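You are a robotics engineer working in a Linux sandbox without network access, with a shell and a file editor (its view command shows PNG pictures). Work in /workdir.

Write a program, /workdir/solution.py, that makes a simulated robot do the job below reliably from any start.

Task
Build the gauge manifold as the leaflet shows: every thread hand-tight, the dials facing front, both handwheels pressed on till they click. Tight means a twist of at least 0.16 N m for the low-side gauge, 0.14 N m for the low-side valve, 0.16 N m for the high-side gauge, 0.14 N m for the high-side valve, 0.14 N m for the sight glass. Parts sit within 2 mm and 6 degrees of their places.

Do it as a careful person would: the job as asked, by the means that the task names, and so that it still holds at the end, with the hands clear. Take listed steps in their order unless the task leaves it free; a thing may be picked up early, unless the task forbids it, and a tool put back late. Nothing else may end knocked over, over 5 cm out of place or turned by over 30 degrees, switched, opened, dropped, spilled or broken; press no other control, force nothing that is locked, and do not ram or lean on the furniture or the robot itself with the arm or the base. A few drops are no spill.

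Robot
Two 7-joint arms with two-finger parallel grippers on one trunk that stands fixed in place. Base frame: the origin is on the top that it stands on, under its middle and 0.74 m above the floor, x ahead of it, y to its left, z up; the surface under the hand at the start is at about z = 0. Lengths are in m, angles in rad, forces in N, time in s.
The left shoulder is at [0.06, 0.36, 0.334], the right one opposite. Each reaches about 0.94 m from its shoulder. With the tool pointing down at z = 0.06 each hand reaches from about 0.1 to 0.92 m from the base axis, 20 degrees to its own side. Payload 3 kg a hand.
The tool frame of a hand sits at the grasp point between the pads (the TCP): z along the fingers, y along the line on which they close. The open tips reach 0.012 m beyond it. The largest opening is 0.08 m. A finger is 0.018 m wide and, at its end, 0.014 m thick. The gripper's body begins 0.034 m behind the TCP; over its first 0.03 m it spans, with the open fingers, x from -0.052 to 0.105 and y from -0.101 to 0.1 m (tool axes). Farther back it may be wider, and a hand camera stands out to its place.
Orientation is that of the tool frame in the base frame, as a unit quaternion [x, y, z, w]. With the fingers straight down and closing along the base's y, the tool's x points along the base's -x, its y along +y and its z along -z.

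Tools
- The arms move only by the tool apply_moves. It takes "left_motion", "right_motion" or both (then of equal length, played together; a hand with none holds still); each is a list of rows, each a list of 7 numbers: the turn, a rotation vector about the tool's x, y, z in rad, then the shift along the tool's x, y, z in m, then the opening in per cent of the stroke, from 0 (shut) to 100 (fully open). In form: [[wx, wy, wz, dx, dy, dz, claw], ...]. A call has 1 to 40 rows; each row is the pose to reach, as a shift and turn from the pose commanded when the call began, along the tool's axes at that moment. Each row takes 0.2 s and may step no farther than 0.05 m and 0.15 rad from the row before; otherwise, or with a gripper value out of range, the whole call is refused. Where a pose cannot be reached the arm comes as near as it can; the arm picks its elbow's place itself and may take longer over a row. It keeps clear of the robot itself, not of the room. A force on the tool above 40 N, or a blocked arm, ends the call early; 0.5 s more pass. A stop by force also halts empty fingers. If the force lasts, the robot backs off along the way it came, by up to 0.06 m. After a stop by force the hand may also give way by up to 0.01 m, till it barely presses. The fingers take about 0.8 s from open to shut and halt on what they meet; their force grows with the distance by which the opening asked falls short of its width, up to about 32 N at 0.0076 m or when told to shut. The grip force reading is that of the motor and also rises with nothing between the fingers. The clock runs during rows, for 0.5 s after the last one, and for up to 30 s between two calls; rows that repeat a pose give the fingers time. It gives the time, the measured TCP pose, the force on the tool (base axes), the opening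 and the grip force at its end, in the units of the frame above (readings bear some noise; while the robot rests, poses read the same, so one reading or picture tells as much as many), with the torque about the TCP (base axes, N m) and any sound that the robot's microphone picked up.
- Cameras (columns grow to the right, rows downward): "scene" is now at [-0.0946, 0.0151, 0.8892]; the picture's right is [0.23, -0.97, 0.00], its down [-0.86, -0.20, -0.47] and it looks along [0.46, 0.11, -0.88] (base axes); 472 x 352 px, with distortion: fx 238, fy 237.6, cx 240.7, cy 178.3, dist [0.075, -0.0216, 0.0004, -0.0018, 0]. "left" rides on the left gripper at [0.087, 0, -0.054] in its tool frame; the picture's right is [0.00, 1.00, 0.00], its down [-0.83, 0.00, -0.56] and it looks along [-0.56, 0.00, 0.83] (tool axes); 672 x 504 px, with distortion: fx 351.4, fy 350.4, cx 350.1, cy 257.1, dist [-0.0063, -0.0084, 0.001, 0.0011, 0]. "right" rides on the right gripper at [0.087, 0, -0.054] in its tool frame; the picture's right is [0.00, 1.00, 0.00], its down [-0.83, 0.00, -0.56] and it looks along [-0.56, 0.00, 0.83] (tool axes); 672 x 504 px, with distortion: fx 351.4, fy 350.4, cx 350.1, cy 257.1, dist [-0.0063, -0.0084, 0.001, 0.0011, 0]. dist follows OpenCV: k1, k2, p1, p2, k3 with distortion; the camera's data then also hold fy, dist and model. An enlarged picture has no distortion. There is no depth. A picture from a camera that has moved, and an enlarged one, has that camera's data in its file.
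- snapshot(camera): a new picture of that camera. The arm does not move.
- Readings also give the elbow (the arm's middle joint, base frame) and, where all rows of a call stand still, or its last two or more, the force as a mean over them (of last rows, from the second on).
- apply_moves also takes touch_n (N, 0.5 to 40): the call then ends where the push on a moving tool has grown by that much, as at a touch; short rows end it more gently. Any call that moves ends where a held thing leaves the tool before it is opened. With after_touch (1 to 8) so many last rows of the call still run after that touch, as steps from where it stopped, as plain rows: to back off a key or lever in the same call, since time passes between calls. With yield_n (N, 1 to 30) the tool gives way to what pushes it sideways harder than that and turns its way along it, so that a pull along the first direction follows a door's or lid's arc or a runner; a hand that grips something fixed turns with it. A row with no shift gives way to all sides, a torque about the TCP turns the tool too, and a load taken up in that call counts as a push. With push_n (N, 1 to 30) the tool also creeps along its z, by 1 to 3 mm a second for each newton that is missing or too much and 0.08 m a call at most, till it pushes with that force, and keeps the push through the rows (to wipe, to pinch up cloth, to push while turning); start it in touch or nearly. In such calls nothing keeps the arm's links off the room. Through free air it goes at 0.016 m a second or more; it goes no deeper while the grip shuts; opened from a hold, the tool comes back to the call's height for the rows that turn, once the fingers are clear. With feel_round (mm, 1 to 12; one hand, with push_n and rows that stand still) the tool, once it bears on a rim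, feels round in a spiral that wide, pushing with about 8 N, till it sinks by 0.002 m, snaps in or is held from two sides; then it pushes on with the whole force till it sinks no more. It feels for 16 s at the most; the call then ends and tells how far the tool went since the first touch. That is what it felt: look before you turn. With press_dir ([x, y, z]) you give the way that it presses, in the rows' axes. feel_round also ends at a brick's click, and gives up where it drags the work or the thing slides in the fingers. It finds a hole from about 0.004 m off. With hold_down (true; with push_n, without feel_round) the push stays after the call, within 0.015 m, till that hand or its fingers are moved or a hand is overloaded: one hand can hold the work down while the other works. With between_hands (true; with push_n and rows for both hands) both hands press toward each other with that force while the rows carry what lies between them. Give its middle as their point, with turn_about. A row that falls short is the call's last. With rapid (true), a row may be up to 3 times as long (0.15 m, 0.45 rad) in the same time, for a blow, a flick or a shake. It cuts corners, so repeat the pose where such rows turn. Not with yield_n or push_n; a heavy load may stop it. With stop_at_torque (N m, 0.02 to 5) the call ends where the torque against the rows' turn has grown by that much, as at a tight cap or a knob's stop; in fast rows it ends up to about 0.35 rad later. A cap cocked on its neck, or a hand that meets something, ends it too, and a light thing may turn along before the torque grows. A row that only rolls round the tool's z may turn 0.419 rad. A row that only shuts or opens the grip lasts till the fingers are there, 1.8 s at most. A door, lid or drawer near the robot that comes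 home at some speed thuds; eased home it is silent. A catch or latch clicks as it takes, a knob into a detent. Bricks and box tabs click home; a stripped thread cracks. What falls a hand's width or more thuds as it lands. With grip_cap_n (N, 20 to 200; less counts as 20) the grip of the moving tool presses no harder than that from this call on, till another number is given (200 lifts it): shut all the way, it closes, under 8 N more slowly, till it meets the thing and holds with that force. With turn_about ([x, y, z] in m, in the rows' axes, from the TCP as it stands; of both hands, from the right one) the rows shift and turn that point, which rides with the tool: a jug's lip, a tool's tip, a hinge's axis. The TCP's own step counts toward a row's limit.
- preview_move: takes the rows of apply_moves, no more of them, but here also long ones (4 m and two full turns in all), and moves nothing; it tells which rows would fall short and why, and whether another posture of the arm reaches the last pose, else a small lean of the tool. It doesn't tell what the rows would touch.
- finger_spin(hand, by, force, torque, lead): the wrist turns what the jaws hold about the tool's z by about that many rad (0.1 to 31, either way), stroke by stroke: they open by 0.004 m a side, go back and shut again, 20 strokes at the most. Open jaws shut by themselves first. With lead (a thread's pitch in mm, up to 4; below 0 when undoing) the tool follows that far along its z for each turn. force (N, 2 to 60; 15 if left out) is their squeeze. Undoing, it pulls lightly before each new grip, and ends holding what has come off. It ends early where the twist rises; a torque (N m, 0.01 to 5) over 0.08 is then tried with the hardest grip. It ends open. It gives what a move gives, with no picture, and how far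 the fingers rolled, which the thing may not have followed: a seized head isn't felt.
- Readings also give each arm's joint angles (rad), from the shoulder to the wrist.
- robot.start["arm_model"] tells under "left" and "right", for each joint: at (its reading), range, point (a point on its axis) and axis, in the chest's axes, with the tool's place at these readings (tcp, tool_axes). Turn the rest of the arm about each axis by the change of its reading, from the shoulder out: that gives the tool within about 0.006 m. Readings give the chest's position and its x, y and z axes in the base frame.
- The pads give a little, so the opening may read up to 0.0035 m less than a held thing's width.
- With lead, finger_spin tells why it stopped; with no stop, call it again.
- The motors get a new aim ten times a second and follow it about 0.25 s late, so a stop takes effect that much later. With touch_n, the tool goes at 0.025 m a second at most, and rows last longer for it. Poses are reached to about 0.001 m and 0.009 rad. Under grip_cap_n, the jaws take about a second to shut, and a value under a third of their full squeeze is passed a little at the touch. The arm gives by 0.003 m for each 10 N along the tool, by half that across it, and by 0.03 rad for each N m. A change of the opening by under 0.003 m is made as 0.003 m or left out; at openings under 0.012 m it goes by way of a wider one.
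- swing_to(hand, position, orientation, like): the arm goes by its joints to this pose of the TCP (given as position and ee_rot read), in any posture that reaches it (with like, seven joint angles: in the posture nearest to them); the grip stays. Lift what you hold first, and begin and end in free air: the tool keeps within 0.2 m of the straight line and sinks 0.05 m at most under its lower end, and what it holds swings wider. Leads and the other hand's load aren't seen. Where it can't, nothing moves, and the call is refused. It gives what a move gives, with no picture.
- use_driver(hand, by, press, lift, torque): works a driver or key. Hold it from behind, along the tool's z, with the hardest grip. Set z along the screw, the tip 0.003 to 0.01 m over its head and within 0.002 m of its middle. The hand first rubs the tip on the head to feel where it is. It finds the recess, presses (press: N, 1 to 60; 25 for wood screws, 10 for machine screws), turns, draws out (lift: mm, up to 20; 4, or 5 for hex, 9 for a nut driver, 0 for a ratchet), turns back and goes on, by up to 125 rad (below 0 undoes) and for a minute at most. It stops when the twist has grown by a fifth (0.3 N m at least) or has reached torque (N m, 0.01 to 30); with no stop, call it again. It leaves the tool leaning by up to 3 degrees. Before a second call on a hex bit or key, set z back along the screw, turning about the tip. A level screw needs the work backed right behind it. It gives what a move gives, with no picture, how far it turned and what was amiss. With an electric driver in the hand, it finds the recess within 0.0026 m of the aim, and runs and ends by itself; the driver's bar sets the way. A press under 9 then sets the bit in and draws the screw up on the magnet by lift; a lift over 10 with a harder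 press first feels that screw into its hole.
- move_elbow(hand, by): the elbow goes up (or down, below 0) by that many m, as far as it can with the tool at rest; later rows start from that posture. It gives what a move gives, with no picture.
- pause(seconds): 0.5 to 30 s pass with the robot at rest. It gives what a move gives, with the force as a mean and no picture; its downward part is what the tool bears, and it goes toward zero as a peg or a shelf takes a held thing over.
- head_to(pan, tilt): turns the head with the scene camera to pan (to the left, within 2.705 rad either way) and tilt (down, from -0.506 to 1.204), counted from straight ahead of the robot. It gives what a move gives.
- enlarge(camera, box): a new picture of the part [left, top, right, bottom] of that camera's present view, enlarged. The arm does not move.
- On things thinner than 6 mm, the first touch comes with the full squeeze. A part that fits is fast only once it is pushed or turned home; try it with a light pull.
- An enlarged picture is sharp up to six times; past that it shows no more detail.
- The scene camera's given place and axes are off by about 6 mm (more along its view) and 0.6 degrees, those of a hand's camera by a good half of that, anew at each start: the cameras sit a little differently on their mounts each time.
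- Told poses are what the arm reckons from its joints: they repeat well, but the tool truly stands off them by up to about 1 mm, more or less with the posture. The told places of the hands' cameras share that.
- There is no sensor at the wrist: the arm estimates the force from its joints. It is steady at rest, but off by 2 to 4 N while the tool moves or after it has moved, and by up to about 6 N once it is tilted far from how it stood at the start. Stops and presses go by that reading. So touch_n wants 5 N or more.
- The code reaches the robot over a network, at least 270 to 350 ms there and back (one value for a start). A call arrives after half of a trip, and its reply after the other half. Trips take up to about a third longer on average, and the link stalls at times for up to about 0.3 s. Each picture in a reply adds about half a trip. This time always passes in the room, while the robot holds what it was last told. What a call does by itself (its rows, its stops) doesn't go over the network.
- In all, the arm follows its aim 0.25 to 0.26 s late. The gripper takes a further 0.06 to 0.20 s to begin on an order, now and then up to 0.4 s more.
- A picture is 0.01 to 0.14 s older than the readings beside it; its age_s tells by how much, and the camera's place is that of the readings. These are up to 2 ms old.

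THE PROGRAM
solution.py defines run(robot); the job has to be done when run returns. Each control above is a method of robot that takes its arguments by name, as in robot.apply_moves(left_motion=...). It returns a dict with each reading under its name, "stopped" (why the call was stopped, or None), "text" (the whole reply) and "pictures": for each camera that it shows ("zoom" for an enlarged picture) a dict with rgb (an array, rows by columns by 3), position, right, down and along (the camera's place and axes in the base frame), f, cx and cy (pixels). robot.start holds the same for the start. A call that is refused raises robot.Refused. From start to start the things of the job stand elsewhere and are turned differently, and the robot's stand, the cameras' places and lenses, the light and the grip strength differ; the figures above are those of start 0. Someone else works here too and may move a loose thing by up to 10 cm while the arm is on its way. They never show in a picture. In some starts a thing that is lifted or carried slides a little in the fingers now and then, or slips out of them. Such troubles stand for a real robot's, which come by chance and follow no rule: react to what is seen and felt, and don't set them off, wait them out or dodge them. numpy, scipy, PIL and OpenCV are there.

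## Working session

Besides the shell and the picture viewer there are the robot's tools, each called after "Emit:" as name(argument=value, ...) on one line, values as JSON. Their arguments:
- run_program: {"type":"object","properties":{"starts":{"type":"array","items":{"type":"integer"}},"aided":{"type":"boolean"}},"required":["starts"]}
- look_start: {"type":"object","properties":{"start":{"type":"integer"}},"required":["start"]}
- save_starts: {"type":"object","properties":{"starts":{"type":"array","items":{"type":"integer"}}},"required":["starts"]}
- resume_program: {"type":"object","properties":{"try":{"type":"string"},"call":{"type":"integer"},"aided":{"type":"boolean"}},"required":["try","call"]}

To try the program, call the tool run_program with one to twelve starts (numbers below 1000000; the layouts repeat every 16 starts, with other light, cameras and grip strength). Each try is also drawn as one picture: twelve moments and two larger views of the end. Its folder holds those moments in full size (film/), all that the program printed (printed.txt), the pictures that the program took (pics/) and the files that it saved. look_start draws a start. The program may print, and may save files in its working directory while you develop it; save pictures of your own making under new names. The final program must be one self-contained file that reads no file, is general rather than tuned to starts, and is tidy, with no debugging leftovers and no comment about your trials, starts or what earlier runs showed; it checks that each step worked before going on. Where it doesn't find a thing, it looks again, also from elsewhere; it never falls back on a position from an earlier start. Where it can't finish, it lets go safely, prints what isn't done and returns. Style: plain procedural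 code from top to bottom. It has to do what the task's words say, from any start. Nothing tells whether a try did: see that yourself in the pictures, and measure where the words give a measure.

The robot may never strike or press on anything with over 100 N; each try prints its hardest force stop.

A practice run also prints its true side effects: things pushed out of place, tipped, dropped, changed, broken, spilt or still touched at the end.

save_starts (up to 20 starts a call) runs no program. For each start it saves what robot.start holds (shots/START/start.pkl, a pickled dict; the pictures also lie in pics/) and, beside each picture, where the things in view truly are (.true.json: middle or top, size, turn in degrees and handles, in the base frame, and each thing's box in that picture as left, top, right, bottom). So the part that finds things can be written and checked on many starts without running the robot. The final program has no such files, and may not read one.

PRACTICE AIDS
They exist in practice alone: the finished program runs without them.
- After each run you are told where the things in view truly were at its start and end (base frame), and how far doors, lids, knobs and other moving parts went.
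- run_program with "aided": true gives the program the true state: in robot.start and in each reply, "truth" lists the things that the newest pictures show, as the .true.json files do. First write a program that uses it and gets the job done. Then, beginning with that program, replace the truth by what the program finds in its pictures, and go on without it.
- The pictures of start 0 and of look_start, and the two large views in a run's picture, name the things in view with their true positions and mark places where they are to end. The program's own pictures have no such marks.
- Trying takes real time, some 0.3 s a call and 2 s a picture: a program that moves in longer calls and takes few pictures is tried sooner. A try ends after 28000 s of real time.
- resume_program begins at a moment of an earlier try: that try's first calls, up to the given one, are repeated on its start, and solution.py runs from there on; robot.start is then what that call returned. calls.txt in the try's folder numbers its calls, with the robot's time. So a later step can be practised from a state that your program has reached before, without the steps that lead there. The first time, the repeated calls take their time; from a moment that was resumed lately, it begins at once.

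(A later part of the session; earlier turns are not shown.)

```bash
cd /workdir; cat > solution.py <<'EOF'
import numpy as np, cv2, pickle
from scipy.spatial.transform import Rotation as Rot

def pose(r, h):
    return np.array(r[h+'_position']), Rot.from_quat(r[h+'_ee_rot']).as_matrix()

def down(yaw):
    return Rot.from_euler('z', yaw).as_matrix() @ np.diag([-1., 1, -1])

S = {}
def go(robot, h, p, R, claw=100):
    while True:
        p0, R0 = pose(S['r'], h)
        d = R0.T @ (np.array(p) - p0); w = Rot.from_matrix(R0.T @ R).as_rotvec()
        n = int(max(np.linalg.norm(d)/0.04, np.linalg.norm(w)/0.13)) + 1
        rows = [list(w*k/n)+list(d*k/n)+[claw] for k in range(1, n+1)]
        S['r'] = robot.apply_moves(**{h+'_motion': rows[:40]})
        if n <= 40: return S['r']

def save(name, pic):
    cv2.imwrite(name+'.png', pic['rgb'][:, :, ::-1])
    pickle.dump(pic, open(name+'.pkl', 'wb'))

def run(robot):
    S['r'] = robot.start
    print(robot.start.get('truth'))
    r = go(robot, 'right', [0.4, -0.35, 0.35], down(0))
    print(r['text']); print(r.keys(), r['pictures'].keys())
    r = go(robot, 'left', [0.35, 0.3, 0.35], down(0))
    z = robot.enlarge(camera='scene', box=[190, 85, 320, 185]); print(z['text']); save('leaf_scene', z['pictures']['zoom'])
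    print({k: v for k, v in z['pictures']['zoom'].items() if k != 'rgb'})
    z = robot.enlarge(camera='scene', box=[160, 140, 340, 275]); save('work_scene', z['pictures']['zoom'])
    r = go(robot, 'left', [0.33, 0.118, 0.25], down(0))
    z = robot.snapshot(camera='left'); print(z['text']); save('leaf_left', z['pictures']['left'])
    z = robot.enlarge(camera='left', box=[100, 30, 600, 405]); save('leaf_leftz', z['pictures']['zoom'])
    r = go(robot, 'left', [0.22, 0.1, 0.18], down(0))
    z = robot.snapshot(camera='left'); save('man', z['pictures']['left'])
    print(r['text'])
EOF
```

```text
(no output)
```

Emit:
run_program(starts=[0], aided=true)

```text
start 0: the program ran to its end; ended at 11 s after 9 calls; force stops 0; side effects: none; picture: runs/003_start0/film.png
truly, at the start (base frame, m): sight glass middle [0.256, -0.191, 0.011], turned -19.0 degrees; low-side valve middle [0.349, 0.123, 0.011], turned -58.0 degrees; high-side valve middle [0.106, 0.148, 0.011], turned -44.0 degrees; low-side handwheel middle [0.129, 0.219, 0.008], turned -48.0 degrees; high-side handwheel middle [0.145, 0.016, 0.008], turned 65.0 degrees; low-side gauge middle [0.388, 0.4, 0.013], turned 67.0 degrees; high-side gauge middle [0.323, -0.028, 0.013], turned -110.0 degrees; leaflet middle [0.518, 0.118, 0.133], turned -88.0 degrees; blue coupling middle [0.252, -0.312, 0.008], turned -173.0 degrees; green coupling middle [0.207, -0.227, 0.008], turned -173.0 degrees; hose chart middle [0.539, -0.5, 0.133], turned -90.0 degrees
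truly, at the end (base frame, m): sight glass middle [0.256, -0.191, 0.011], turned -19.0 degrees; low-side valve middle [0.349, 0.123, 0.011], turned -58.0 degrees; high-side valve middle [0.106, 0.148, 0.011], turned -44.0 degrees; low-side handwheel middle [0.129, 0.219, 0.008], turned -48.0 degrees; high-side handwheel middle [0.145, 0.016, 0.008], turned 65.0 degrees; low-side gauge middle [0.388, 0.4, 0.013], turned 67.0 degrees; high-side gauge middle [0.323, -0.028, 0.013], turned -110.0 degrees; leaflet middle [0.518, 0.118, 0.133], turned -88.0 degrees; hose chart middle [0.539, -0.5, 0.133], turned -90.0 degrees; yellow coupling middle [0.117, -0.182, 0.008], turned -173.0 degrees; green coupling middle [0.207, -0.227, 0.008], turned -173.0 degrees; blue coupling middle [0.252, -0.312, 0.008], turned -173.0 degrees; red coupling middle [0.162, -0.292, 0.008], turned -173.0 degrees
0.0, 'tilt': 0, 'foot_top_z': [0.0, 0.265]}]
time_s: 2.1
left_position: [0.5437, 0.2259, 0.292]
left_ee_rot: [0.0, 1.0, 0.0, 0.0]
left_wrist_force: [1.2, 0.7, -0.5]
left_wrist_torque: [-0.12, 0.18, 0.03]
left_gripper_width: 0.0801
left_grasp_force: 0.0
left_joint angles: [0.187, -0.089, 0.082, 2.283, 0.009, 0.948, 0.264]
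left_elbow: [0.1111, 0.3429, 0.656]
right_position: [0.3997, -0.3499, 0.3495]
right_ee_rot: [-0.001, 1.0, -0.001, 0.0]
right_wrist_force: [1.0, 2.9, -0.2]
right_wrist_torque: [-0.18, 0.12, 0.01]
right_gripper_width: 0.0801
right_grasp_force: 0.1
right_joint angles: [0.803, -0.862, -0.654, 2.623, -0.501, 1.302, 0.483]
right_elbow: [-0.0411, -0.5369, 0.5889]
right joints allow a turn about the tool's z of: [2.967, -4.712]
chest position: [0.0, 0.0001, 0.334]
chest axes: [[1.0, -0.0002, 0.0], [0.0002, 1.0, 0.0], [0.0, 0.0, 1.0]]
head pan, tilt: [0.227, 1.082]
dict_keys(['stopped', 'text', 'time_s', 'left_position', 'left_ee_rot', 'left_wrist_force', 'left_wrist_torque', 'left_gripper_width', 'left_grasp_force', 'left_joint angles', 'left_elbow', 'right_position', 'right_ee_rot', 'right_wrist_force', 'right_wrist_torque', 'right_gripper_width', 'right_grasp_force', 'right_joint angles', 'right_elbow', "right joints allow a turn about the tool's z of", 'chest position', 'chest axes', 'head pan, tilt', 'truth', 'pictures']) dict_keys([])
3.54 times; it has an f, cx and cy of its own
{'position': array([-0.0946,  0.0151,  0.8892]), 'right': array([ 0.2249, -0.9744,  0.    ]), 'down': array([-0.86  , -0.1985, -0.4701]), 'along': array([ 0.458 ,  0.1057, -0.8826]), 'f': 841.4, 'cx': 185.7, 'cy': 326.9, 'age_s': 0.032}
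taken
time_s: 9.8
left_position: [0.2199, 0.0998, 0.181]
left_ee_rot: [-0.001, 1.0, 0.001, 0.002]
left_wrist_force: [2.1, 1.1, -0.2]
left_wrist_torque: [-0.11, 0.14, 0.2]
left_gripper_width: 0.0801
left_grasp_force: 0.0
left_joint angles: [0.585, -0.536, 0.553, 2.986, 0.44, 0.672, 0.721]
left_elbow: [-0.048, 0.38, 0.6419]
right_position: [0.3995, -0.3501, 0.3495]
right_ee_rot: [-0.001, 1.0, -0.002, -0.001]
right_wrist_force: [0.5, 2.0, -1.1]
right_wrist_torque: [-0.1, 0.05, -0.04]
right_gripper_width: 0.0801
right_grasp_force: 0.1
right_joint angles: [0.801, -0.862, -0.653, 2.623, -0.501, 1.304, 0.482]
right_elbow: [-0.0411, -0.5359, 0.5891]
left joints allow a turn about the tool's z of: [5.411, -1.745]
chest position: [0.0, 0.0001, 0.334]
chest axes: [[1.0, 0.0, 0.0], [0.0, 1.0, 0.0], [0.0, 0.0, 1.0]]
head pan, tilt: [0.227, 1.082]
```

```bash
cd /workdir; ls -R runs/003_start0 | head -60; cat runs/003_start0/calls.txt
```

```text
runs/003_start0:
calls.txt
film
film.png
leaf_left.pkl
leaf_left.png
leaf_leftz.pkl
leaf_leftz.png
leaf_scene.pkl
leaf_scene.png
man.pkl
man.png
pics
printed.txt
solution.py
work_scene.pkl
work_scene.png

runs/003_start0/film:
00_0s.png
01_0s.png
02_0s.png
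03_7s.png
04_7s.png
05_7s.png
06_7s.png
07_7s.png
08_7s.png
09_11s.png
10_11s.png
11_11s.png

runs/003_start0/pics:
000_left.json
000_left.png
000_right.json
000_right.png
000_scene.json
000_scene.png
003_zoom.json
003_zoom.png
004_zoom.json
004_zoom.png
007_left.json
007_left.png
008_zoom.json
008_zoom.png
010_left.json
010_left.png
1 2.1 s apply_moves
2 4.2 s apply_moves
3 4.5 s enlarge
4 5.0 s enlarge
5 7.2 s apply_moves
6 7.5 s snapshot
7 8.0 s enlarge
8 9.8 s apply_moves
9 10.2 s snapshot
```

View /workdir/runs/003_start0/film.png

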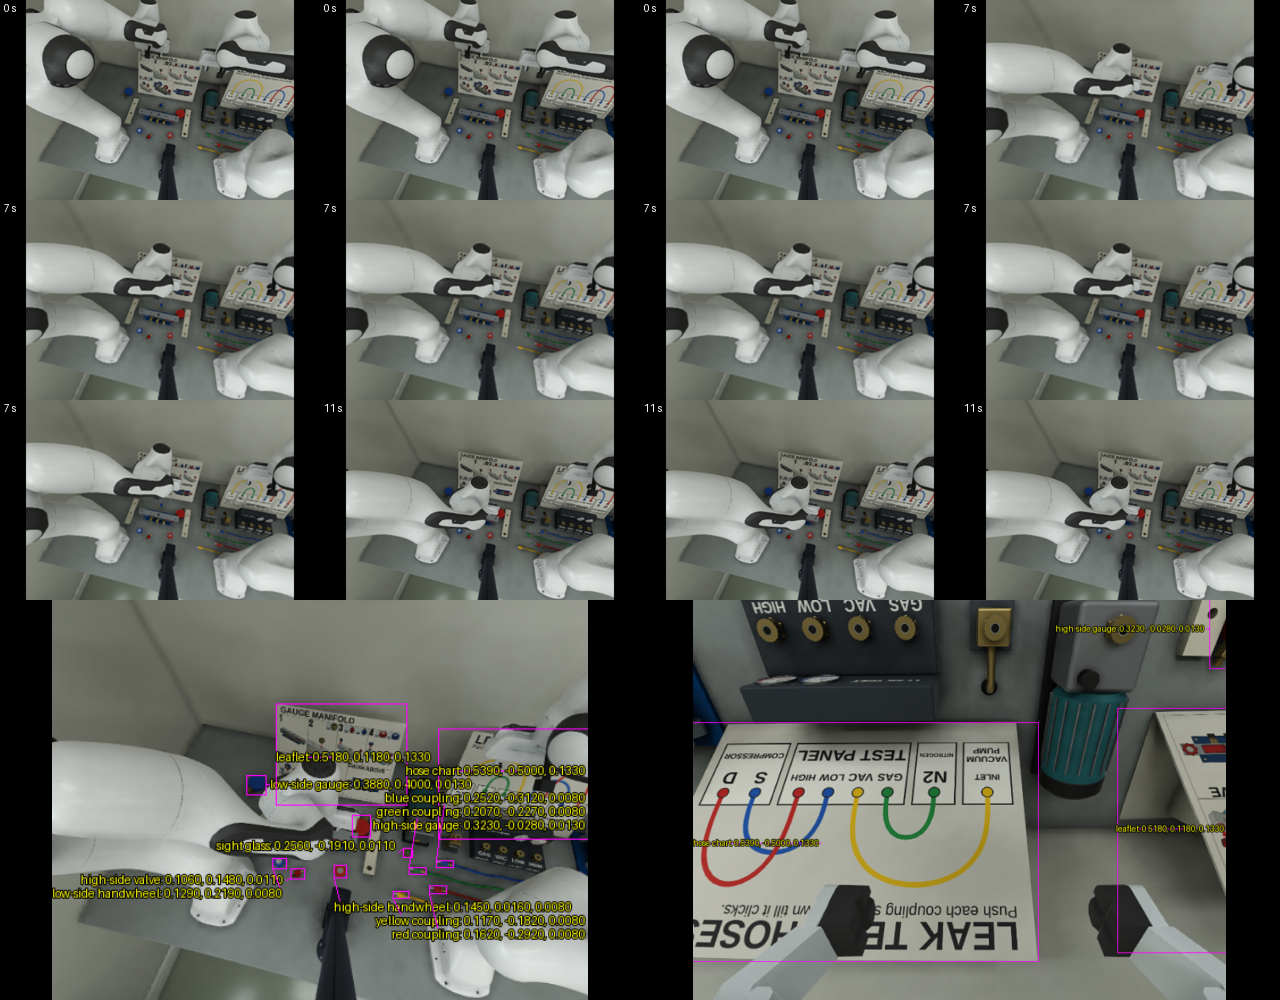

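```bash
cd /workdir; python3 -c "
import cv2
a=cv2.imread('runs/003_start0/leaf_left.png');b=cv2.imread('runs/003_start0/man.png')
import numpy as np
cv2.imwrite('tmp/a.png',cv2.resize(np.hstack([a[::-1,::-1],b[::-1,::-1]]),None,fx=1.3,fy=1.3,interpolation=cv2.INTER_CUBIC))
"
```

```text
(no output)
```

View /workdir/tmp/a.png

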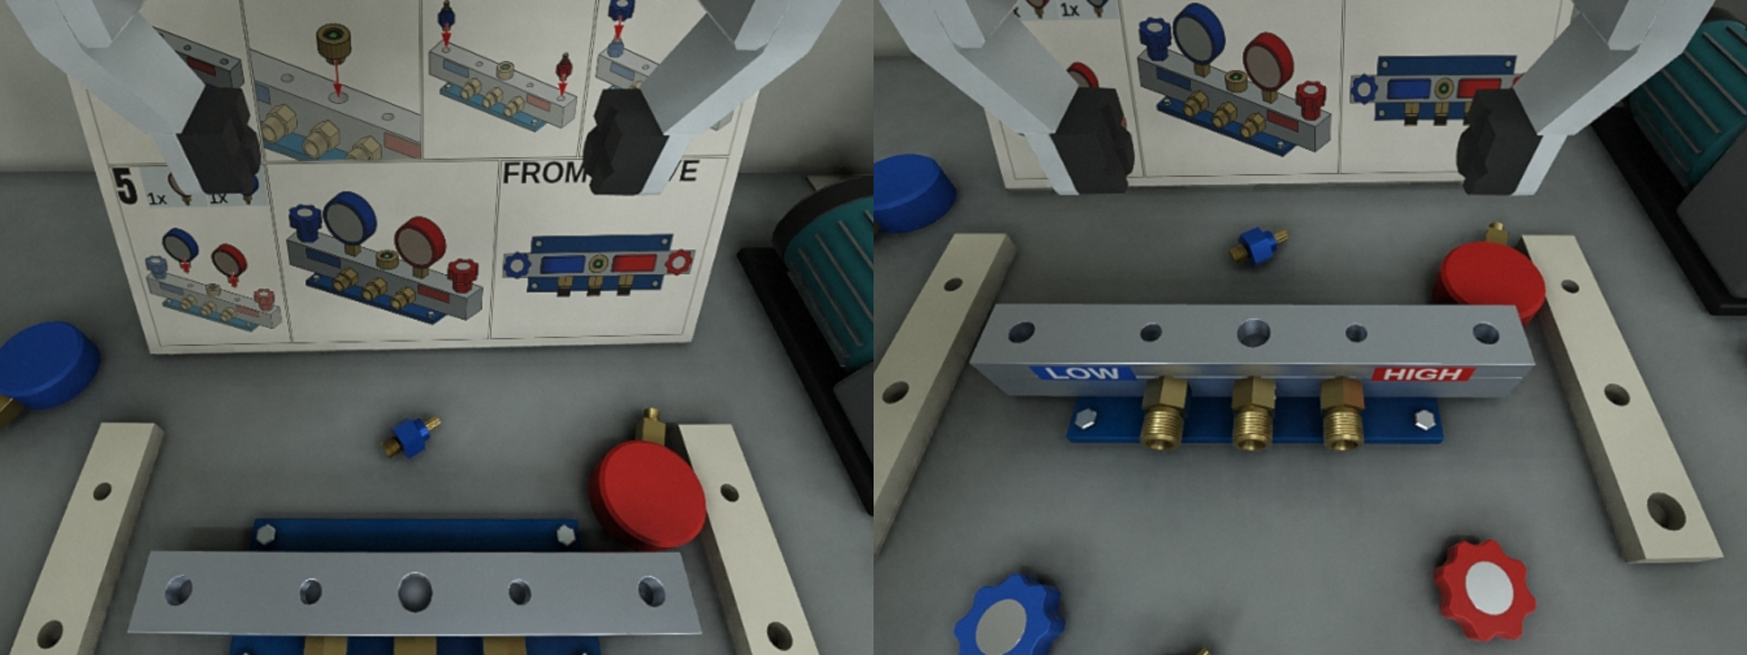

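View /workdir/runs/003_start0/work_scene.png

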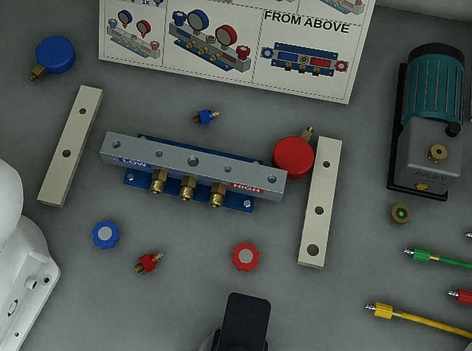

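```bash
cd /workdir; mkdir -p dev; cat > dev/base0.py <<'EOF'
import numpy as np, cv2, pickle, time
from scipy.spatial.transform import Rotation as Rot
np.set_printoptions(precision=4, suppress=True, linewidth=150)
S = {}
def pose(h):
    r = S['r']
    return np.array(r[h+'_position']), Rot.from_quat(r[h+'_ee_rot']).as_matrix()
def rz(a): return Rot.from_euler('z', a).as_matrix()
def ry(a): return Rot.from_euler('y', a).as_matrix()
def rx(a): return Rot.from_euler('x', a).as_matrix()
def down(yaw, tilt=0., roll=0.):
    return rz(np.radians(yaw)) @ np.diag([-1., 1, -1]) @ ry(np.radians(tilt)) @ rx(np.radians(roll))
CLAW = {'left': 100, 'right': 100}
def go(robot, h, p, R=None, claw=None, step=0.04, **kw):
    if claw is not None: CLAW[h] = claw
    while True:
        p0, R0 = pose(h)
        if R is None: R = R0
        d = R0.T @ (np.array(p) - p0); w = Rot.from_matrix(R0.T @ R).as_rotvec()
        n = int(max(np.linalg.norm(d)/step, np.linalg.norm(w)/0.13)) + 1
        rows = [list(w*k/n)+list(d*k/n)+[CLAW[h]] for k in range(1, n+1)]
        S['r'] = robot.apply_moves(**{h+'_motion': rows[:40]}, **kw)
        if n <= 40 or S['r']['stopped']: break
    p1, R1 = pose(h)
    e = np.linalg.norm(p1-p); a = Rot.from_matrix(R1.T@R).magnitude()
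    if e > 0.003 or a > 0.02 or S['r']['stopped']: print('go', h, np.array(p), 'err', round(e, 4), round(a, 3), S['r']['stopped'], S['r']['text'].split('time_s')[0][:300])
    return S['r']
def save(name, pic, h=None):
    pic = dict(pic)
    for k in ('left', 'right'):
        pic[k+'_pose'] = pose(k); pic[k+'_q'] = S['r'][k+'_joint angles']; pic[k+'_w'] = S['r'][k+'_gripper_width']
    pic['hand'] = h
    pickle.dump(pic, open(name+'.pkl', 'wb'))
CAM = np.array([0.087, 0, -0.054]); CA = np.array([-0.562, 0, 0.827]); CD = np.array([-0.827, 0, -0.562])
def view(robot, h, t, R, dist):
    return go(robot, h, np.array(t) - R @ (CAM + CA*dist), R)
def zoom(robot, h, t, size, name):
    p, R = pose(h); c = robot.start['pictures'][h]
    v = R.T @ (np.array(t) - p) - CAM
    z = v @ CA; u = c['cx'] + c['f']*v[1]/z; w = c['cy'] + c['f']*(v @ CD)/z
    hw = max(56, c['f']*size/z/2); hh = hw*0.75
    u = np.clip(u, hw, 672-hw); w = np.clip(w, hh, 504-hh)
    r = robot.enlarge(camera=h, box=[int(u-hw), int(w-hh), int(u+hw), int(w+hh)])
    save(name, r['pictures']['zoom'], h)
    return r
def snap(robot, h, name):
    r = robot.snapshot(camera=h); save(name, r['pictures'][h], h); return r
def grip(robot, h, claw, **kw):
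    CLAW[h] = claw
    S['r'] = robot.apply_moves(**{h+'_motion': [[0]*6+[claw]]}, **kw); return S['r']
def show(h, tag=''):
    r = S['r']
    print(tag, 't', r['time_s'], 'p', r[h+'_position'], 'F', r[h+'_wrist_force'], 'T', r[h+'_wrist_torque'], 'w', r[h+'_gripper_width'], 'g', r[h+'_grasp_force'], 'q7', r[h+'_joint angles'][6], 'stop', r['stopped'], '|', ' / '.join(l for l in r['text'].split('\n') if not l.startswith(('left', 'right', 'chest', 'head', 'time_s'))))
EOF
cat > dev/e1.py <<'EOF'
def run(robot):
    S['r'] = robot.start
    go(robot, 'right', [0.35, -0.35, 0.35], down(0))
    go(robot, 'left', [0.35, 0.3, 0.35], down(0))
    M = [0.26, 0.095, 0.06]
    for i, (yaw, tilt, d) in enumerate([(0, 0, .27), (0, 34, .27), (-90, 0, .3), (90, 0, .3), (-45, 15, .25), (40, 15, .25)]):
        view(robot, 'left', M, down(yaw, tilt), d); snap(robot, 'left', f'man{i}'); print(i, S['r']['left_joint angles'])
    V = [0.349, 0.123, 0.011]
    for i, (yaw, tilt, d) in enumerate([(0, 34, .21), (35, 20, .21), (-55, 0, .21)]):
        view(robot, 'left', V, down(yaw, tilt), d); zoom(robot, 'left', V, 0.065, f'valve{i}')
    G = [0.388, 0.4, 0.013]
    go(robot, 'left', [0.35, 0.3, 0.2], down(0))
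    for i, (yaw, tilt, d) in enumerate([(0, 34, .21), (-23, 0, .21), (67, 0, .21)]):
        view(robot, 'left', G, down(yaw, tilt), d); zoom(robot, 'left', G, 0.14, f'gauge{i}')
    go(robot, 'left', [0.35, 0.35, 0.3], down(0))
    V = [0.256, -0.191, 0.011]
    for i, (yaw, tilt, d) in enumerate([(0, 34, .21), (90, 0, .21), (180, 0, .21)]):
        view(robot, 'right', V, down(yaw, tilt), d); zoom(robot, 'right', V, 0.065, f'sight{i}')
    V = [0.145, 0.016, 0.008]
    for i, (yaw, tilt, d) in enumerate([(180, 0, .25), (130, 0, .21)]):
        view(robot, 'right', V, down(yaw, tilt), d); zoom(robot, 'right', V, 0.065, f'wheel{i}')
    snap(robot, 'right', 'post')
    go(robot, 'right', [0.3, -0.15, 0.3], down(90))
    go(robot, 'right', [0.3, -0.15, 0.45], down(90, -35))
    for i, yaw in enumerate([0, -90, 90]):
        go(robot, 'left', [0.3, 0.15, 0.3], down(yaw)); snap(robot, 'right', f'hand{i}')
EOF
cat dev/base0.py dev/e1.py > solution.py
```

```text
(no output)
```

Emit:
run_program(starts=[0])

```text
start 0: the program ran to its end; ended at 66 s after 47 calls; force stops 0; side effects: none; picture: runs/004_start0/film.png
truly, at the start (base frame, m): sight glass middle [0.256, -0.191, 0.011], turned -19.0 degrees; low-side valve middle [0.349, 0.123, 0.011], turned -58.0 degrees; high-side valve middle [0.106, 0.148, 0.011], turned -44.0 degrees; low-side handwheel middle [0.129, 0.219, 0.008], turned -48.0 degrees; high-side handwheel middle [0.145, 0.016, 0.008], turned 65.0 degrees; low-side gauge middle [0.388, 0.4, 0.013], turned 67.0 degrees; high-side gauge middle [0.323, -0.028, 0.013], turned -110.0 degrees; leaflet middle [0.518, 0.118, 0.133], turned -88.0 degrees; blue coupling middle [0.252, -0.312, 0.008], turned -173.0 degrees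; green coupling middle [0.207, -0.227, 0.008], turned -173.0 degrees; hose chart middle [0.539, -0.5, 0.133], turned -90.0 degrees
truly, at the end (base frame, m): sight glass middle [0.256, -0.191, 0.011], turned -19.0 degrees; low-side valve middle [0.349, 0.123, 0.011], turned -58.0 degrees; high-side valve middle [0.106, 0.148, 0.011], turned -44.0 degrees; low-side handwheel middle [0.129, 0.219, 0.008], turned -48.0 degrees; high-side handwheel middle [0.145, 0.016, 0.008], turned 65.0 degrees; low-side gauge middle [0.388, 0.4, 0.013], turned 67.0 degrees; high-side gauge middle [0.323, -0.028, 0.013], turned -110.0 degrees; leaflet middle [0.518, 0.118, 0.133], turned -88.0 degrees
0 [0.602, -0.763, 0.588, 2.95, 0.496, 0.93, 0.738]
1 [0.363, -0.147, 0.286, 2.478, 0.398, 1.332, 0.431]
2 [0.641, -0.852, 0.126, 3.002, 0.11, 0.99, -0.909]
3 [1.412, -0.356, -0.372, 2.642, -0.171, 0.845, -3.536]
go left [0.2514 0.1036 0.2214] err 0.0602 1.48 None 
4 [2.475, -1.724, -1.239, 2.573, -1.251, 1.845, -3.643]
go left [0.2507 0.0872 0.2214] err 0.043 0.183 None 
5 [2.461, -1.733, -1.241, 2.585, -1.253, 1.838, -3.646]
go left [0.3902 0.123  0.1276] err 0.1915 0.832 None 
go left [0.3586 0.1298 0.1341] err 0.1681 0.276 None 
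go left [0.3312 0.1484 0.1307] err 0.1656 1.667 None 
go left [0.35 0.3  0.2 ] err 0.2692 0.707 None 
go left [0.4292 0.4    0.1296] err 0.4045 0.838 None 
go left [0.3594 0.4121 0.1327] err 0.3879 1.105 None 
go left [0.3759 0.3714 0.1327] err 0.3379 0.451 None 
go left [0.35 0.35 0.3 ] err 0.2999 0.737 None 
go right [ 0.256  -0.222   0.1307] err 0.0058 0.155 None 
go right [0.1985 0.016  0.1608] err 0.0701 0.016 None 
go right [ 0.1649 -0.0078  0.1277] err 0.0758 0.873 None 
go right [ 0.3  -0.15  0.3 ] err 0.0056 0.018 None 
go left [0.3  0.15 0.3 ] err 0.1099 0.738 None 
go left [0.3  0.15 0.3 ] err 0.1108 2.295 None
```

```bash
cd /workdir; cat > dev/mont.py <<'EOF'
import sys, pickle, cv2, numpy as np, glob, os
def load(f):
    return pickle.load(open(f, 'rb'))['rgb'][:, :, ::-1] if f.endswith('.pkl') else cv2.imread(f)
def mont(files, cols=3, w=448, out='/workdir/tmp/a.png', gamma=0.8):
    ims = []
    for f in files:
        im = load(f) if isinstance(f, str) else f
        s = min(w/im.shape[1], w*0.75/im.shape[0])
        im = cv2.resize(im, None, fx=s, fy=s, interpolation=cv2.INTER_AREA if s < 1 else cv2.INTER_CUBIC)
        im = (255*(im/255.)**gamma).astype(np.uint8)
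        c = np.zeros((int(w*0.75)+1, w+1, 3), np.uint8); c[:im.shape[0], :im.shape[1]] = im
        if isinstance(f, str): cv2.putText(c, os.path.basename(f)[:-4], (4, 14), 0, 0.45, (0, 255, 255), 1)
        ims.append(c)
    while len(ims) % cols: ims.append(np.zeros_like(ims[0]))
    cv2.imwrite(out, np.vstack([np.hstack(ims[i:i+cols]) for i in range(0, len(ims), cols)]))
if __name__ == '__main__':
    d, cols, w = sys.argv[1], int(sys.argv[2]), int(sys.argv[3])
    d = sorted(glob.glob(f'/workdir/runs/{d}*'))[-1]
    fs = [f for p in sys.argv[4:] for f in sorted(glob.glob(f'{d}/{p}' + ('' if p.endswith('.png') else '.pkl')))]
    mont(fs, cols, w)
EOF
python3 dev/mont.py 004 3 448 man2 man3 sight0 sight1 sight2 wheel0 post hand0 hand1
```

```text
(no output)
```

View /workdir/tmp/a.png

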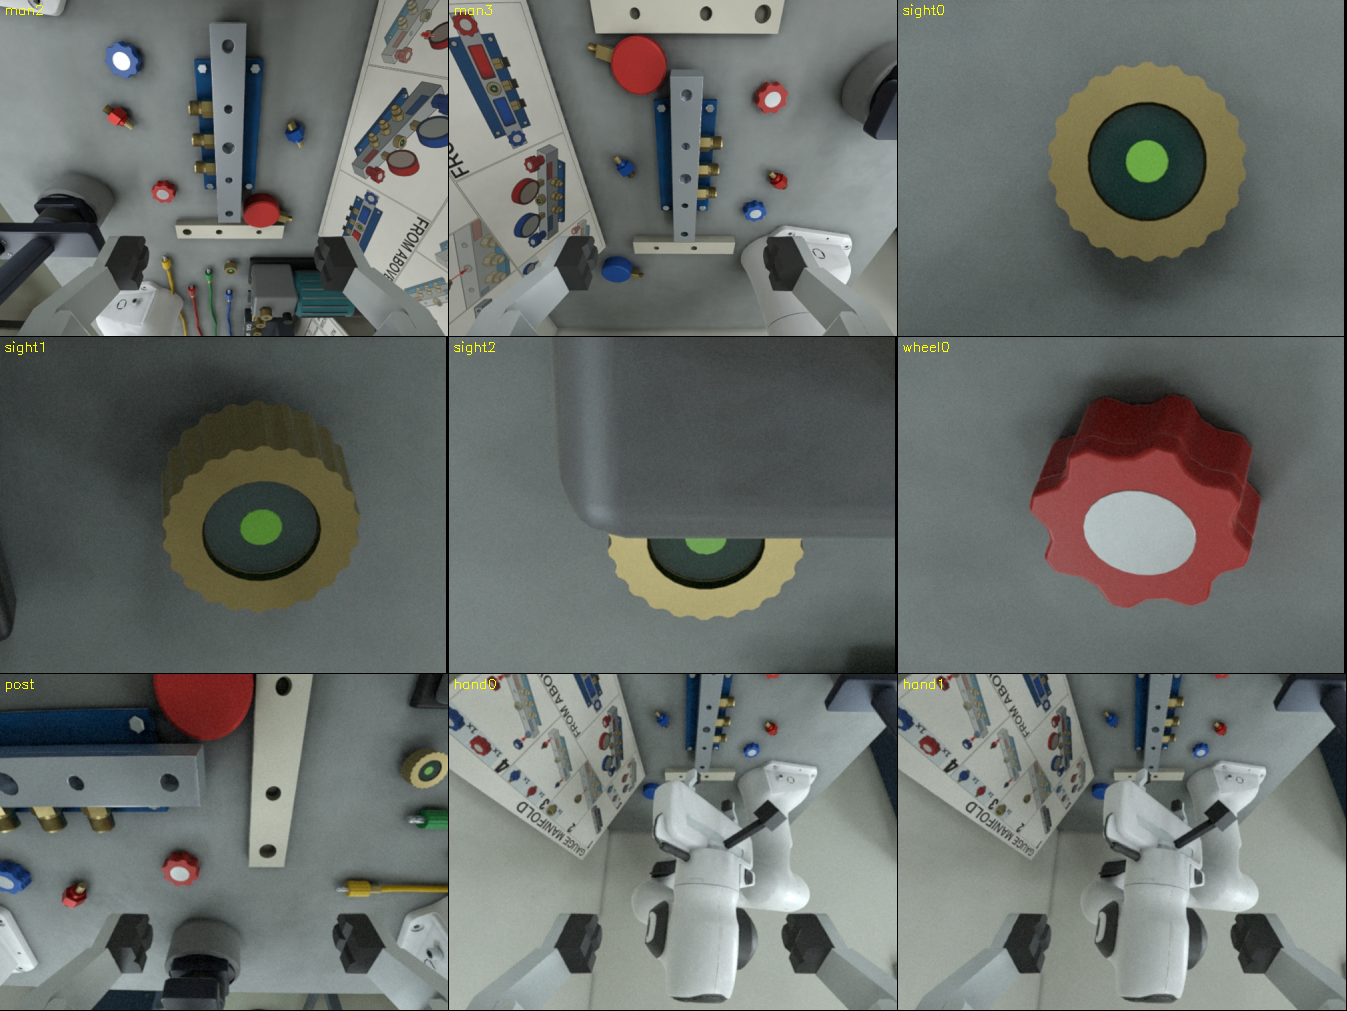

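```bash
cd /workdir; cat >> dev/base0.py <<'EOF'

ARM = {}
def setup(robot):
    S['r'] = robot.start
    c = np.array(robot.start['chest position'])
    for h in ('left', 'right'):
        m = robot.start['arm_model'][h]
        ax = np.array(m['axis']); ax /= np.linalg.norm(ax, axis=1)[:, None]
        ARM[h] = dict(at=np.array(m['at']), lo=np.array(m['range'])[:, 0], hi=np.array(m['range'])[:, 1], pt=np.array(m['point'])+c, ax=ax,
                      tcp=np.array(m['tcp'])+c, R=Rot.from_matrix(np.array(m['tool_axes']).T).as_matrix())
        K = np.cross(np.eye(3)[None], ax[:, None, :]); ARM[h]['K'] = K; ARM[h]['KK'] = K @ K
def fk(h, q):
    m = ARM[h]; n = len(q); d = q - m['at']
    R = np.tile(np.eye(3), (n, 1, 1)); t = np.zeros((n, 3)); A = np.empty((n, 7, 3)); P = np.empty((n, 7, 3))
    for j in range(7):
        A[:, j] = R @ m['ax'][j]; P[:, j] = R @ m['pt'][j] + t
        R = R @ (np.eye(3) + np.sin(d[:, j])[:, None, None]*m['K'][j] + (1-np.cos(d[:, j]))[:, None, None]*m['KK'][j])
        t = P[:, j] - R @ m['pt'][j]
    return R @ m['tcp'] + t, R @ m['R'], A, P
def ik(h, p, R, q, iters=40, tidy=1.):
    m = ARM[h]; q = np.array(q, float)
    for it in range(iters):
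        pc, Rc, A, P = fk(h, q)
        e = np.hstack([p - pc, 0.3*Rot.from_matrix(R @ Rc.transpose(0, 2, 1)).as_rotvec()])
        J = np.concatenate([np.cross(A, pc[:, None]-P), 0.3*A], 2).transpose(0, 2, 1)
        Ji = J.transpose(0, 2, 1) @ np.linalg.inv(J @ J.transpose(0, 2, 1) + 1e-4*np.eye(6))
        g = np.exp(-(q-m['lo'])/0.25) - np.exp(-(m['hi']-q)/0.25) - 0.08*q*[0, 0, 1, 0, 1, 0, 0]
        g *= tidy*(it < iters-6)*0.6
        dq = (Ji @ (e - (J @ g[..., None])[..., 0])[..., None])[..., 0] + g
        dq /= np.maximum(1, np.abs(dq).max(1)/0.5)[:, None]
        q = np.clip(q+dq, m['lo'], m['hi'])
    err = np.linalg.norm(e, axis=1)
    return q, np.where(err < 1e-3, np.minimum(q-m['lo'], m['hi']-q).min(1), -err)
def best(h, p, R):
    s = -1 if h == 'left' else 1
    az = np.arctan2(p[1]-ARM[h]['pt'][0][1], p[0]-0.06)*s
    seeds = np.array([[az-a, -0.2, a, 2.3, 0, 1., c] for a in (-.7, 0, .7) for c in (-2.7, -0.8, 1.1)])
    q, mg = ik(h, np.array(p)[None], R[None], seeds)
    el = fk(h, q)[3][:, 3, 2]
    i = np.argmax(np.minimum(mg, 0.3) + 0.5*el - 5*(mg < 0))
    return q[i], mg[i]
def swing(robot, h, p, R):
    q, mg = best(h, p, R)
    try:
        S['r'] = robot.swing_to(hand=h, position=[float(x) for x in p], orientation=[float(x) for x in Rot.from_matrix(R).as_quat()], like=[float(x) for x in q])
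        print('swing', h, 't', S['r']['time_s'], 'mg', round(mg, 2), q.round(2), 'dq', (np.array(S['r'][h+'_joint angles'])-q).round(2), 'dp', (pose(h)[0]-p), S['r']['stopped'], S['r']['text'].split('time_s')[0][:200])
    except robot.Refused as e:
        print('swing refused', h, np.array(p), q, mg, e)
def view(robot, h, t, R, dist):
    p = np.array(t) - R @ (CAM + CA*dist)
    p0, R0 = pose(h)
    if p0[2] < 0.22: go(robot, h, [p0[0], p0[1], 0.22], R0)
    swing(robot, h, np.array([p[0], p[1], max(p[2], 0.22)]), R)
    return go(robot, h, p, R)
EOF
cat > dev/e2.py <<'EOF'
def run(robot):
    setup(robot)
    go(robot, 'right', [0.35, -0.35, 0.35], down(0))
    go(robot, 'left', [0.35, 0.3, 0.35], down(0))
    V = [0.349, 0.123, 0.011]
    for i, (yaw, tilt, d) in enumerate([(0, 34, .22), (-55, 0, .22), (-148, 20, .22)]):
        view(robot, 'left', V, down(yaw, tilt), d); zoom(robot, 'left', V, 0.065, f'valve{i}')
    G = [0.388, 0.4, 0.013]
    for i, (yaw, tilt, d) in enumerate([(0, 34, .21), (-23, 0, .21), (67, 0, .21)]):
        view(robot, 'left', G, down(yaw, tilt), d); zoom(robot, 'left', G, 0.14, f'gauge{i}')
    M = [0.26, 0.095, 0.05]
    for i, (yaw, tilt, d) in enumerate([(-90, -20, .25), (0, 0, .25), (-180, 0, .25), (0, 34, .25), (-45, 20, .25), (-135, 20, .25)]):
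        view(robot, 'left', M, down(yaw, tilt), d); snap(robot, 'left', f'man{i}')
    swing(robot, 'left', np.array([0.35, 0.35, 0.35]), down(0))
    for i, (yaw, tilt, d) in enumerate([(0, -25, .3), (90, -20, .25), (45, 20, .25), (135, 20, .25)]):
        view(robot, 'right', M, down(yaw, tilt), d); snap(robot, 'right', f'manr{i}')
    swing(robot, 'right', np.array([0.3, -0.15, 0.25]), down(90, -56))
    for i, yaw in enumerate([0, -90, -180]):
        swing(robot, 'left', np.array([0.3, 0.2, 0.25]), down(yaw)); snap(robot, 'right', f'hand{i}')
    swing(robot, 'right', np.array([0.28, -0.1, 0.25]), down(150, -40)); snap(robot, 'right', 'post')
EOF
cat dev/base0.py dev/e2.py > solution.py; python3 - <<'EOF'
exec(open('/workdir/dev/base0.py').read())
class R: start=pickle.load(open('/workdir/shots/0/start.pkl','rb'))
setup(R)
d=pickle.load(open('/workdir/runs/004_start0/man3.pkl','rb'))
print(fk('left',np.array([d['left_q']]))[0],d['left_pose'][0])
t=time.time()
for yaw in (0,-90,-180,60): print(yaw,best('left',[0.26,0.095,0.1],down(yaw)),best('right',[0.26,0.095,0.1],down(-yaw)))
print(best('left',[0.3,0.2,0.25],down(0)), best('right',[0.3,-0.15,0.25],down(90,-56)),best('right',[0.28,-0.1,0.25],down(150,-40)))
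print(time.time()-t)
EOF
```

```text
[[0.2609 0.0134 0.254 ]] [0.2607 0.0138 0.2536]
0 (array([ 0.4806, -0.0729,  0.4793,  2.9343,  0.1243,  0.2738,  0.839 ]), np.float64(0.10257722773496969)) (array([ 1.1822,  0.2769, -0.0239,  2.4087,  0.015 ,  0.456 ,  1.1456]), np.float64(0.6281995563833451))
-90 (array([ 0.4555, -0.0737,  0.5067,  2.934 ,  0.1322,  0.2741, -0.7372]), np.float64(0.10284876093652073)) (array([ 1.1757,  0.2769, -0.0178,  2.4087,  0.0112,  0.456 , -0.4223]), np.float64(0.6282165298979043))
-180 (array([ 1.3027, -0.0708, -0.4078,  2.9348, -0.104 ,  0.273 , -2.1457]), np.float64(0.10204994598726236)) (array([ 1.1674,  0.2767, -0.01  ,  2.4089,  0.0064,  0.4559, -1.9897]), np.float64(0.6280083243795143))
60 (array([ 2.2386, -0.8909, -1.6357,  2.81  , -1.3711,  0.9135, -3.4204]), np.float64(0.2268816196411878)) (array([ 2.0797,  0.4463, -0.8593,  2.3711,  0.6547,  0.5668,  1.7441]), np.float64(0.332811167593152))
(array([ 0.1782, -0.8199,  0.4665,  2.9518,  0.4036,  0.992 ,  0.2796]), np.float64(0.08504828543152954)) (array([ 0.2763, -0.7246,  0.0997,  3.0369,  1.388 ,  0.9746, -2.1922]), np.float64(-0.033992592172117)) (array([ 0.5762, -0.3204, -0.0085,  2.6651,  0.6447,  1.2401, -2.4051]), np.float64(0.37180239832226425))
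0.10587930679321289
```

Emit:
run_program(starts=[0])

```text
start 0: the program ran to its end; ended at 120 s after 74 calls; force stops 0; side effects: none; picture: runs/005_start0/film.png
truly, at the start (base frame, m): sight glass middle [0.256, -0.191, 0.011], turned -19.0 degrees; low-side valve middle [0.349, 0.123, 0.011], turned -58.0 degrees; high-side valve middle [0.106, 0.148, 0.011], turned -44.0 degrees; low-side handwheel middle [0.129, 0.219, 0.008], turned -48.0 degrees; high-side handwheel middle [0.145, 0.016, 0.008], turned 65.0 degrees; low-side gauge middle [0.388, 0.4, 0.013], turned 67.0 degrees; high-side gauge middle [0.323, -0.028, 0.013], turned -110.0 degrees; leaflet middle [0.518, 0.118, 0.133], turned -88.0 degrees; blue coupling middle [0.252, -0.312, 0.008], turned -173.0 degrees; green coupling middle [0.207, -0.227, 0.008], turned -173.0 degrees; hose chart middle [0.539, -0.5, 0.133], turned -90.0 degrees
truly, at the end (base frame, m): sight glass middle [0.256, -0.191, 0.011], turned -19.0 degrees; low-side valve middle [0.349, 0.123, 0.011], turned -58.0 degrees; high-side valve middle [0.106, 0.148, 0.011], turned -44.0 degrees; low-side handwheel middle [0.129, 0.219, 0.008], turned -48.0 degrees; high-side handwheel middle [0.145, 0.016, 0.008], turned 65.0 degrees; low-side gauge middle [0.388, 0.4, 0.013], turned 67.0 degrees; high-side gauge middle [0.323, -0.028, 0.013], turned -110.0 degrees; leaflet middle [0.518, 0.118, 0.133], turned -88.0 degrees; green coupling middle [0.207, -0.227, 0.008], turned -173.0 degrees; yellow coupling middle [0.117, -0.182, 0.008], turned -173.0 degrees; blue coupling middle [0.252, -0.312, 0.008], turned -173.0 degrees; red coupling middle [0.162, -0.292, 0.008], turned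 -173.0 degrees
g refused left [0.26   0.1975 0.22  ] [ 0.1202 -1.1253  0.5804  3.0369  0.982   1.0951 -1.6506] -0.08653551263270216 it found no way there; nothing moved
go left [0.26   0.1975 0.1752] err 0.1421 1.808 None 
swing left t 47.9 mg 0.08 [ 0.61 -0.69  0.55  2.95  0.45  0.86  0.74] dq [-0.   -0.    0.    0.   -0.    0.    0.01] dp [-0.0002 -0.0001  0.    ] None 
swing left t 55.5 mg 0.26 [ 1.17 -0.4  -0.4   2.78 -0.22  0.74 -2.17] dq [-0.03  0.    0.02  0.    0.02  0.   -0.02] dp [0.0002 0.0003 0.0003] None 
swing left t 62.8 mg 0.54 [ 0.68 -0.12 -0.02  2.5   0.37  1.27  0.46] dq [ 0.03 -0.   -0.03  0.   -0.   -0.    0.  ] dp [-0.0003 -0.0002  0.0002] None 
swing left t 67.2 mg 0.4 [ 0.87 -0.28  0.03  2.64  0.05  1.12  0.08] dq [ 0. -0.  0.  0. -0. -0.  0.] dp [-0.0002 -0.0005  0.    ] None 
swing left t 72.2 mg 0.23 [ 1.38 -0.45 -0.33  2.81 -0.59  0.96 -0.87] dq [-0.04  0.    0.04  0.    0.02 -0.01 -0.02] dp [-0.0001  0.0002  0.0005] None 
swing left t 77.7 mg 0.29 [-0.44 -0.94  0.4   2.75  0.34  1.31 -0.29] dq [ 0.  0. -0. -0. -0. -0. -0.] dp [ 0.0003  0.     -0.0001] None 
swing refused right [0.104 0.095 0.22 ] [ 0.1811 -0.5299  1.4353  2.5185  0.1347  0.7167  1.4901] 0.5183517150266925 it found no way there; nothing moved
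go right [0.104  0.095  0.1914] err 0.0191 0.02 None 
swing right t 89.5 mg 0.21 [ 0.72 -0.35  0.38  2.82  0.74  0.43 -1.12] dq [ 0.02 -0.   -0.01  0.   -0.02 -0.    0.01] dp [-0.0003 -0.0001  0.0004] None 
swing right t 95.5 mg 0.94 [1.08 0.18 0.03 2.1  0.11 1.2  0.27] dq [-0.02  0.    0.02 -0.   -0.    0.    0.  ] dp [-0.0002  0.0004  0.0002] None 
swing right t 100.7 mg 0.79 [ 1.26  0.09 -0.01  2.25 -0.37  1.   -0.87] dq [-0.08 -0.    0.08  0.   -0.    0.    0.  ] dp [ 0.0003 -0.0005  0.0001] None 
swing right t 106.9 mg -0.03 [ 0.28 -0.72  0.1   3.04  1.39  0.97 -2.19] dq [ 1.49 -0.67 -1.3  -0.25  0.8  -1.54 -1.2 ] dp [-0.0007 -0.0001 -0.0002] None 
swing left t 108.9 mg 0.09 [ 0.18 -0.82  0.47  2.95  0.4   0.99  0.28] dq [ 0.01  0.   -0.01 -0.   -0.01 -0.    0.02] dp [0.     0.0001 0.0003] None 
swing left t 112.0 mg 0.09 [ 1.04 -0.84 -0.52  2.95 -0.45  1.01 -0.64] dq [-0.03  0.01  0.03  0.    0.03 -0.01 -0.02] dp [-0.0002 -0.0005  0.0003] None 
swing left t 115.7 mg 0.09 [ 1.03 -0.83 -0.5   2.95 -0.43  1.   -2.22] dq [-0. -0.  0.  0. -0. -0. -0.] dp [-0.0001 -0.0002 -0.0002] None 
swing right t 119.7 mg 0.37 [ 0.58 -0.32 -0.01  2.67  0.64  1.24 -2.41] dq [ 0.01  0.   -0.01  0.   -0.    0.    0.  ] dp [-0.0004 -0.0003 -0.0002] None
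```

```bash
cd /workdir; python3 dev/mont.py 005 3 500 'valve?' 'gauge?' 'hand?'
```

```text
(no output)
```

View /workdir/tmp/a.png

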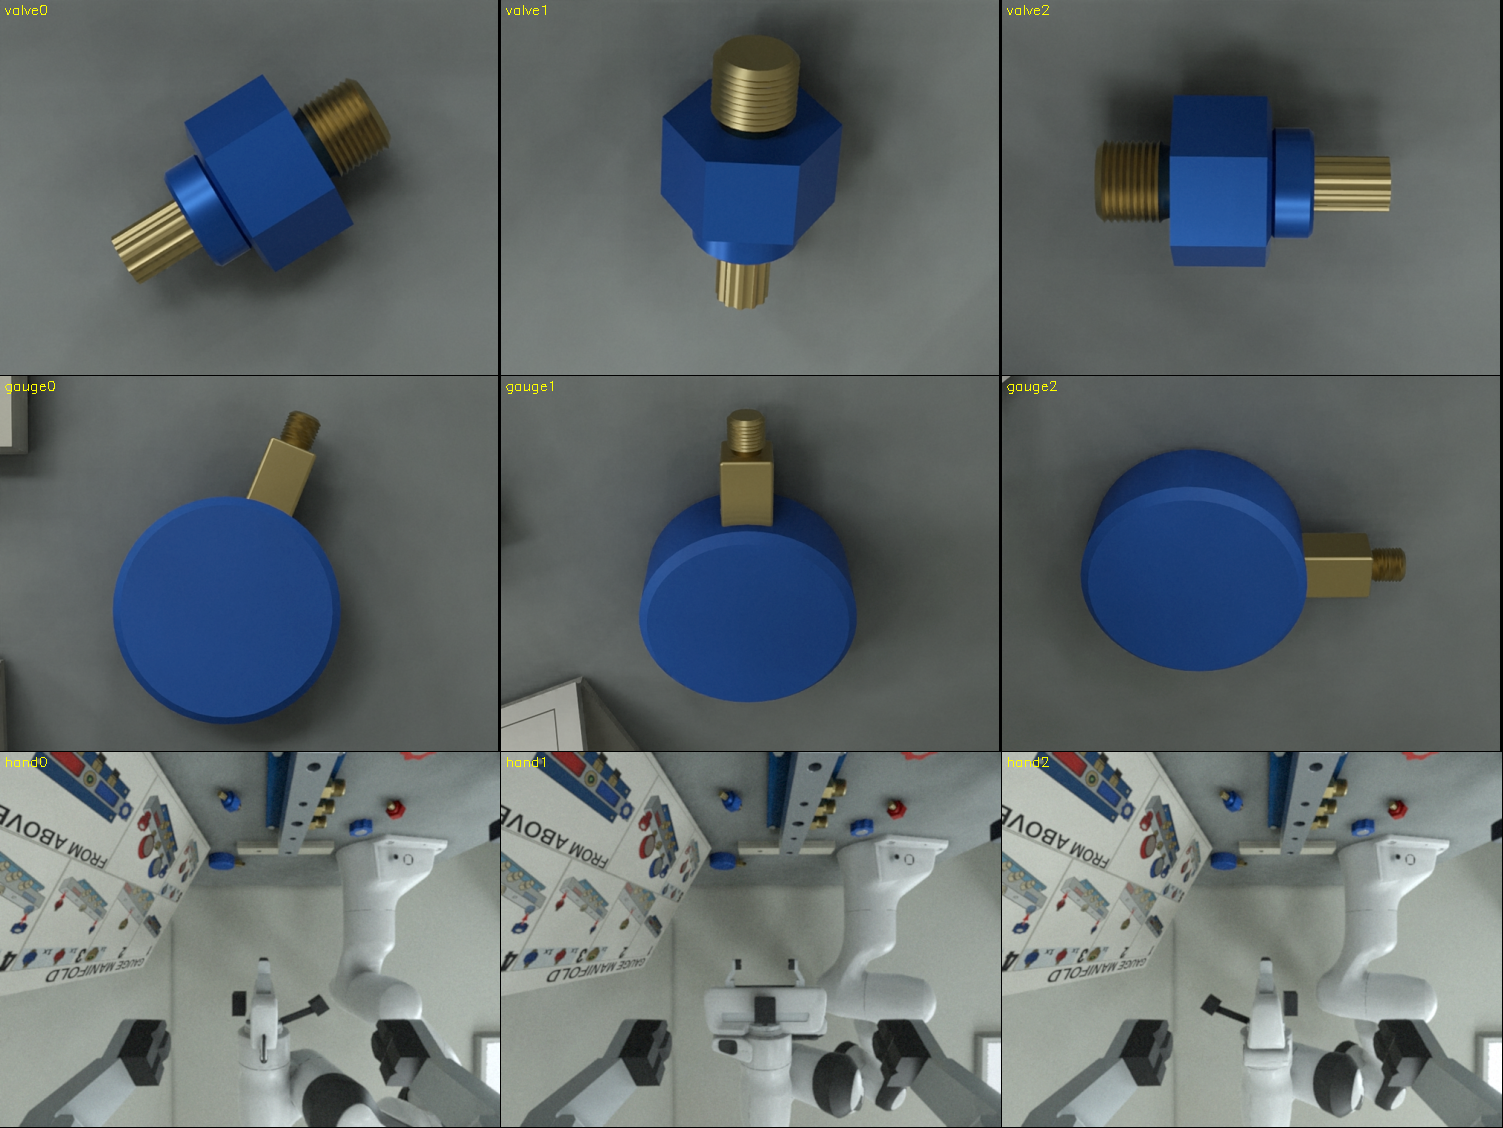

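```bash
cd /workdir; python3 dev/mont.py 005 3 500 man1 man2 man3 man4 man5 'manr?' 
```

```text
(no output)
```

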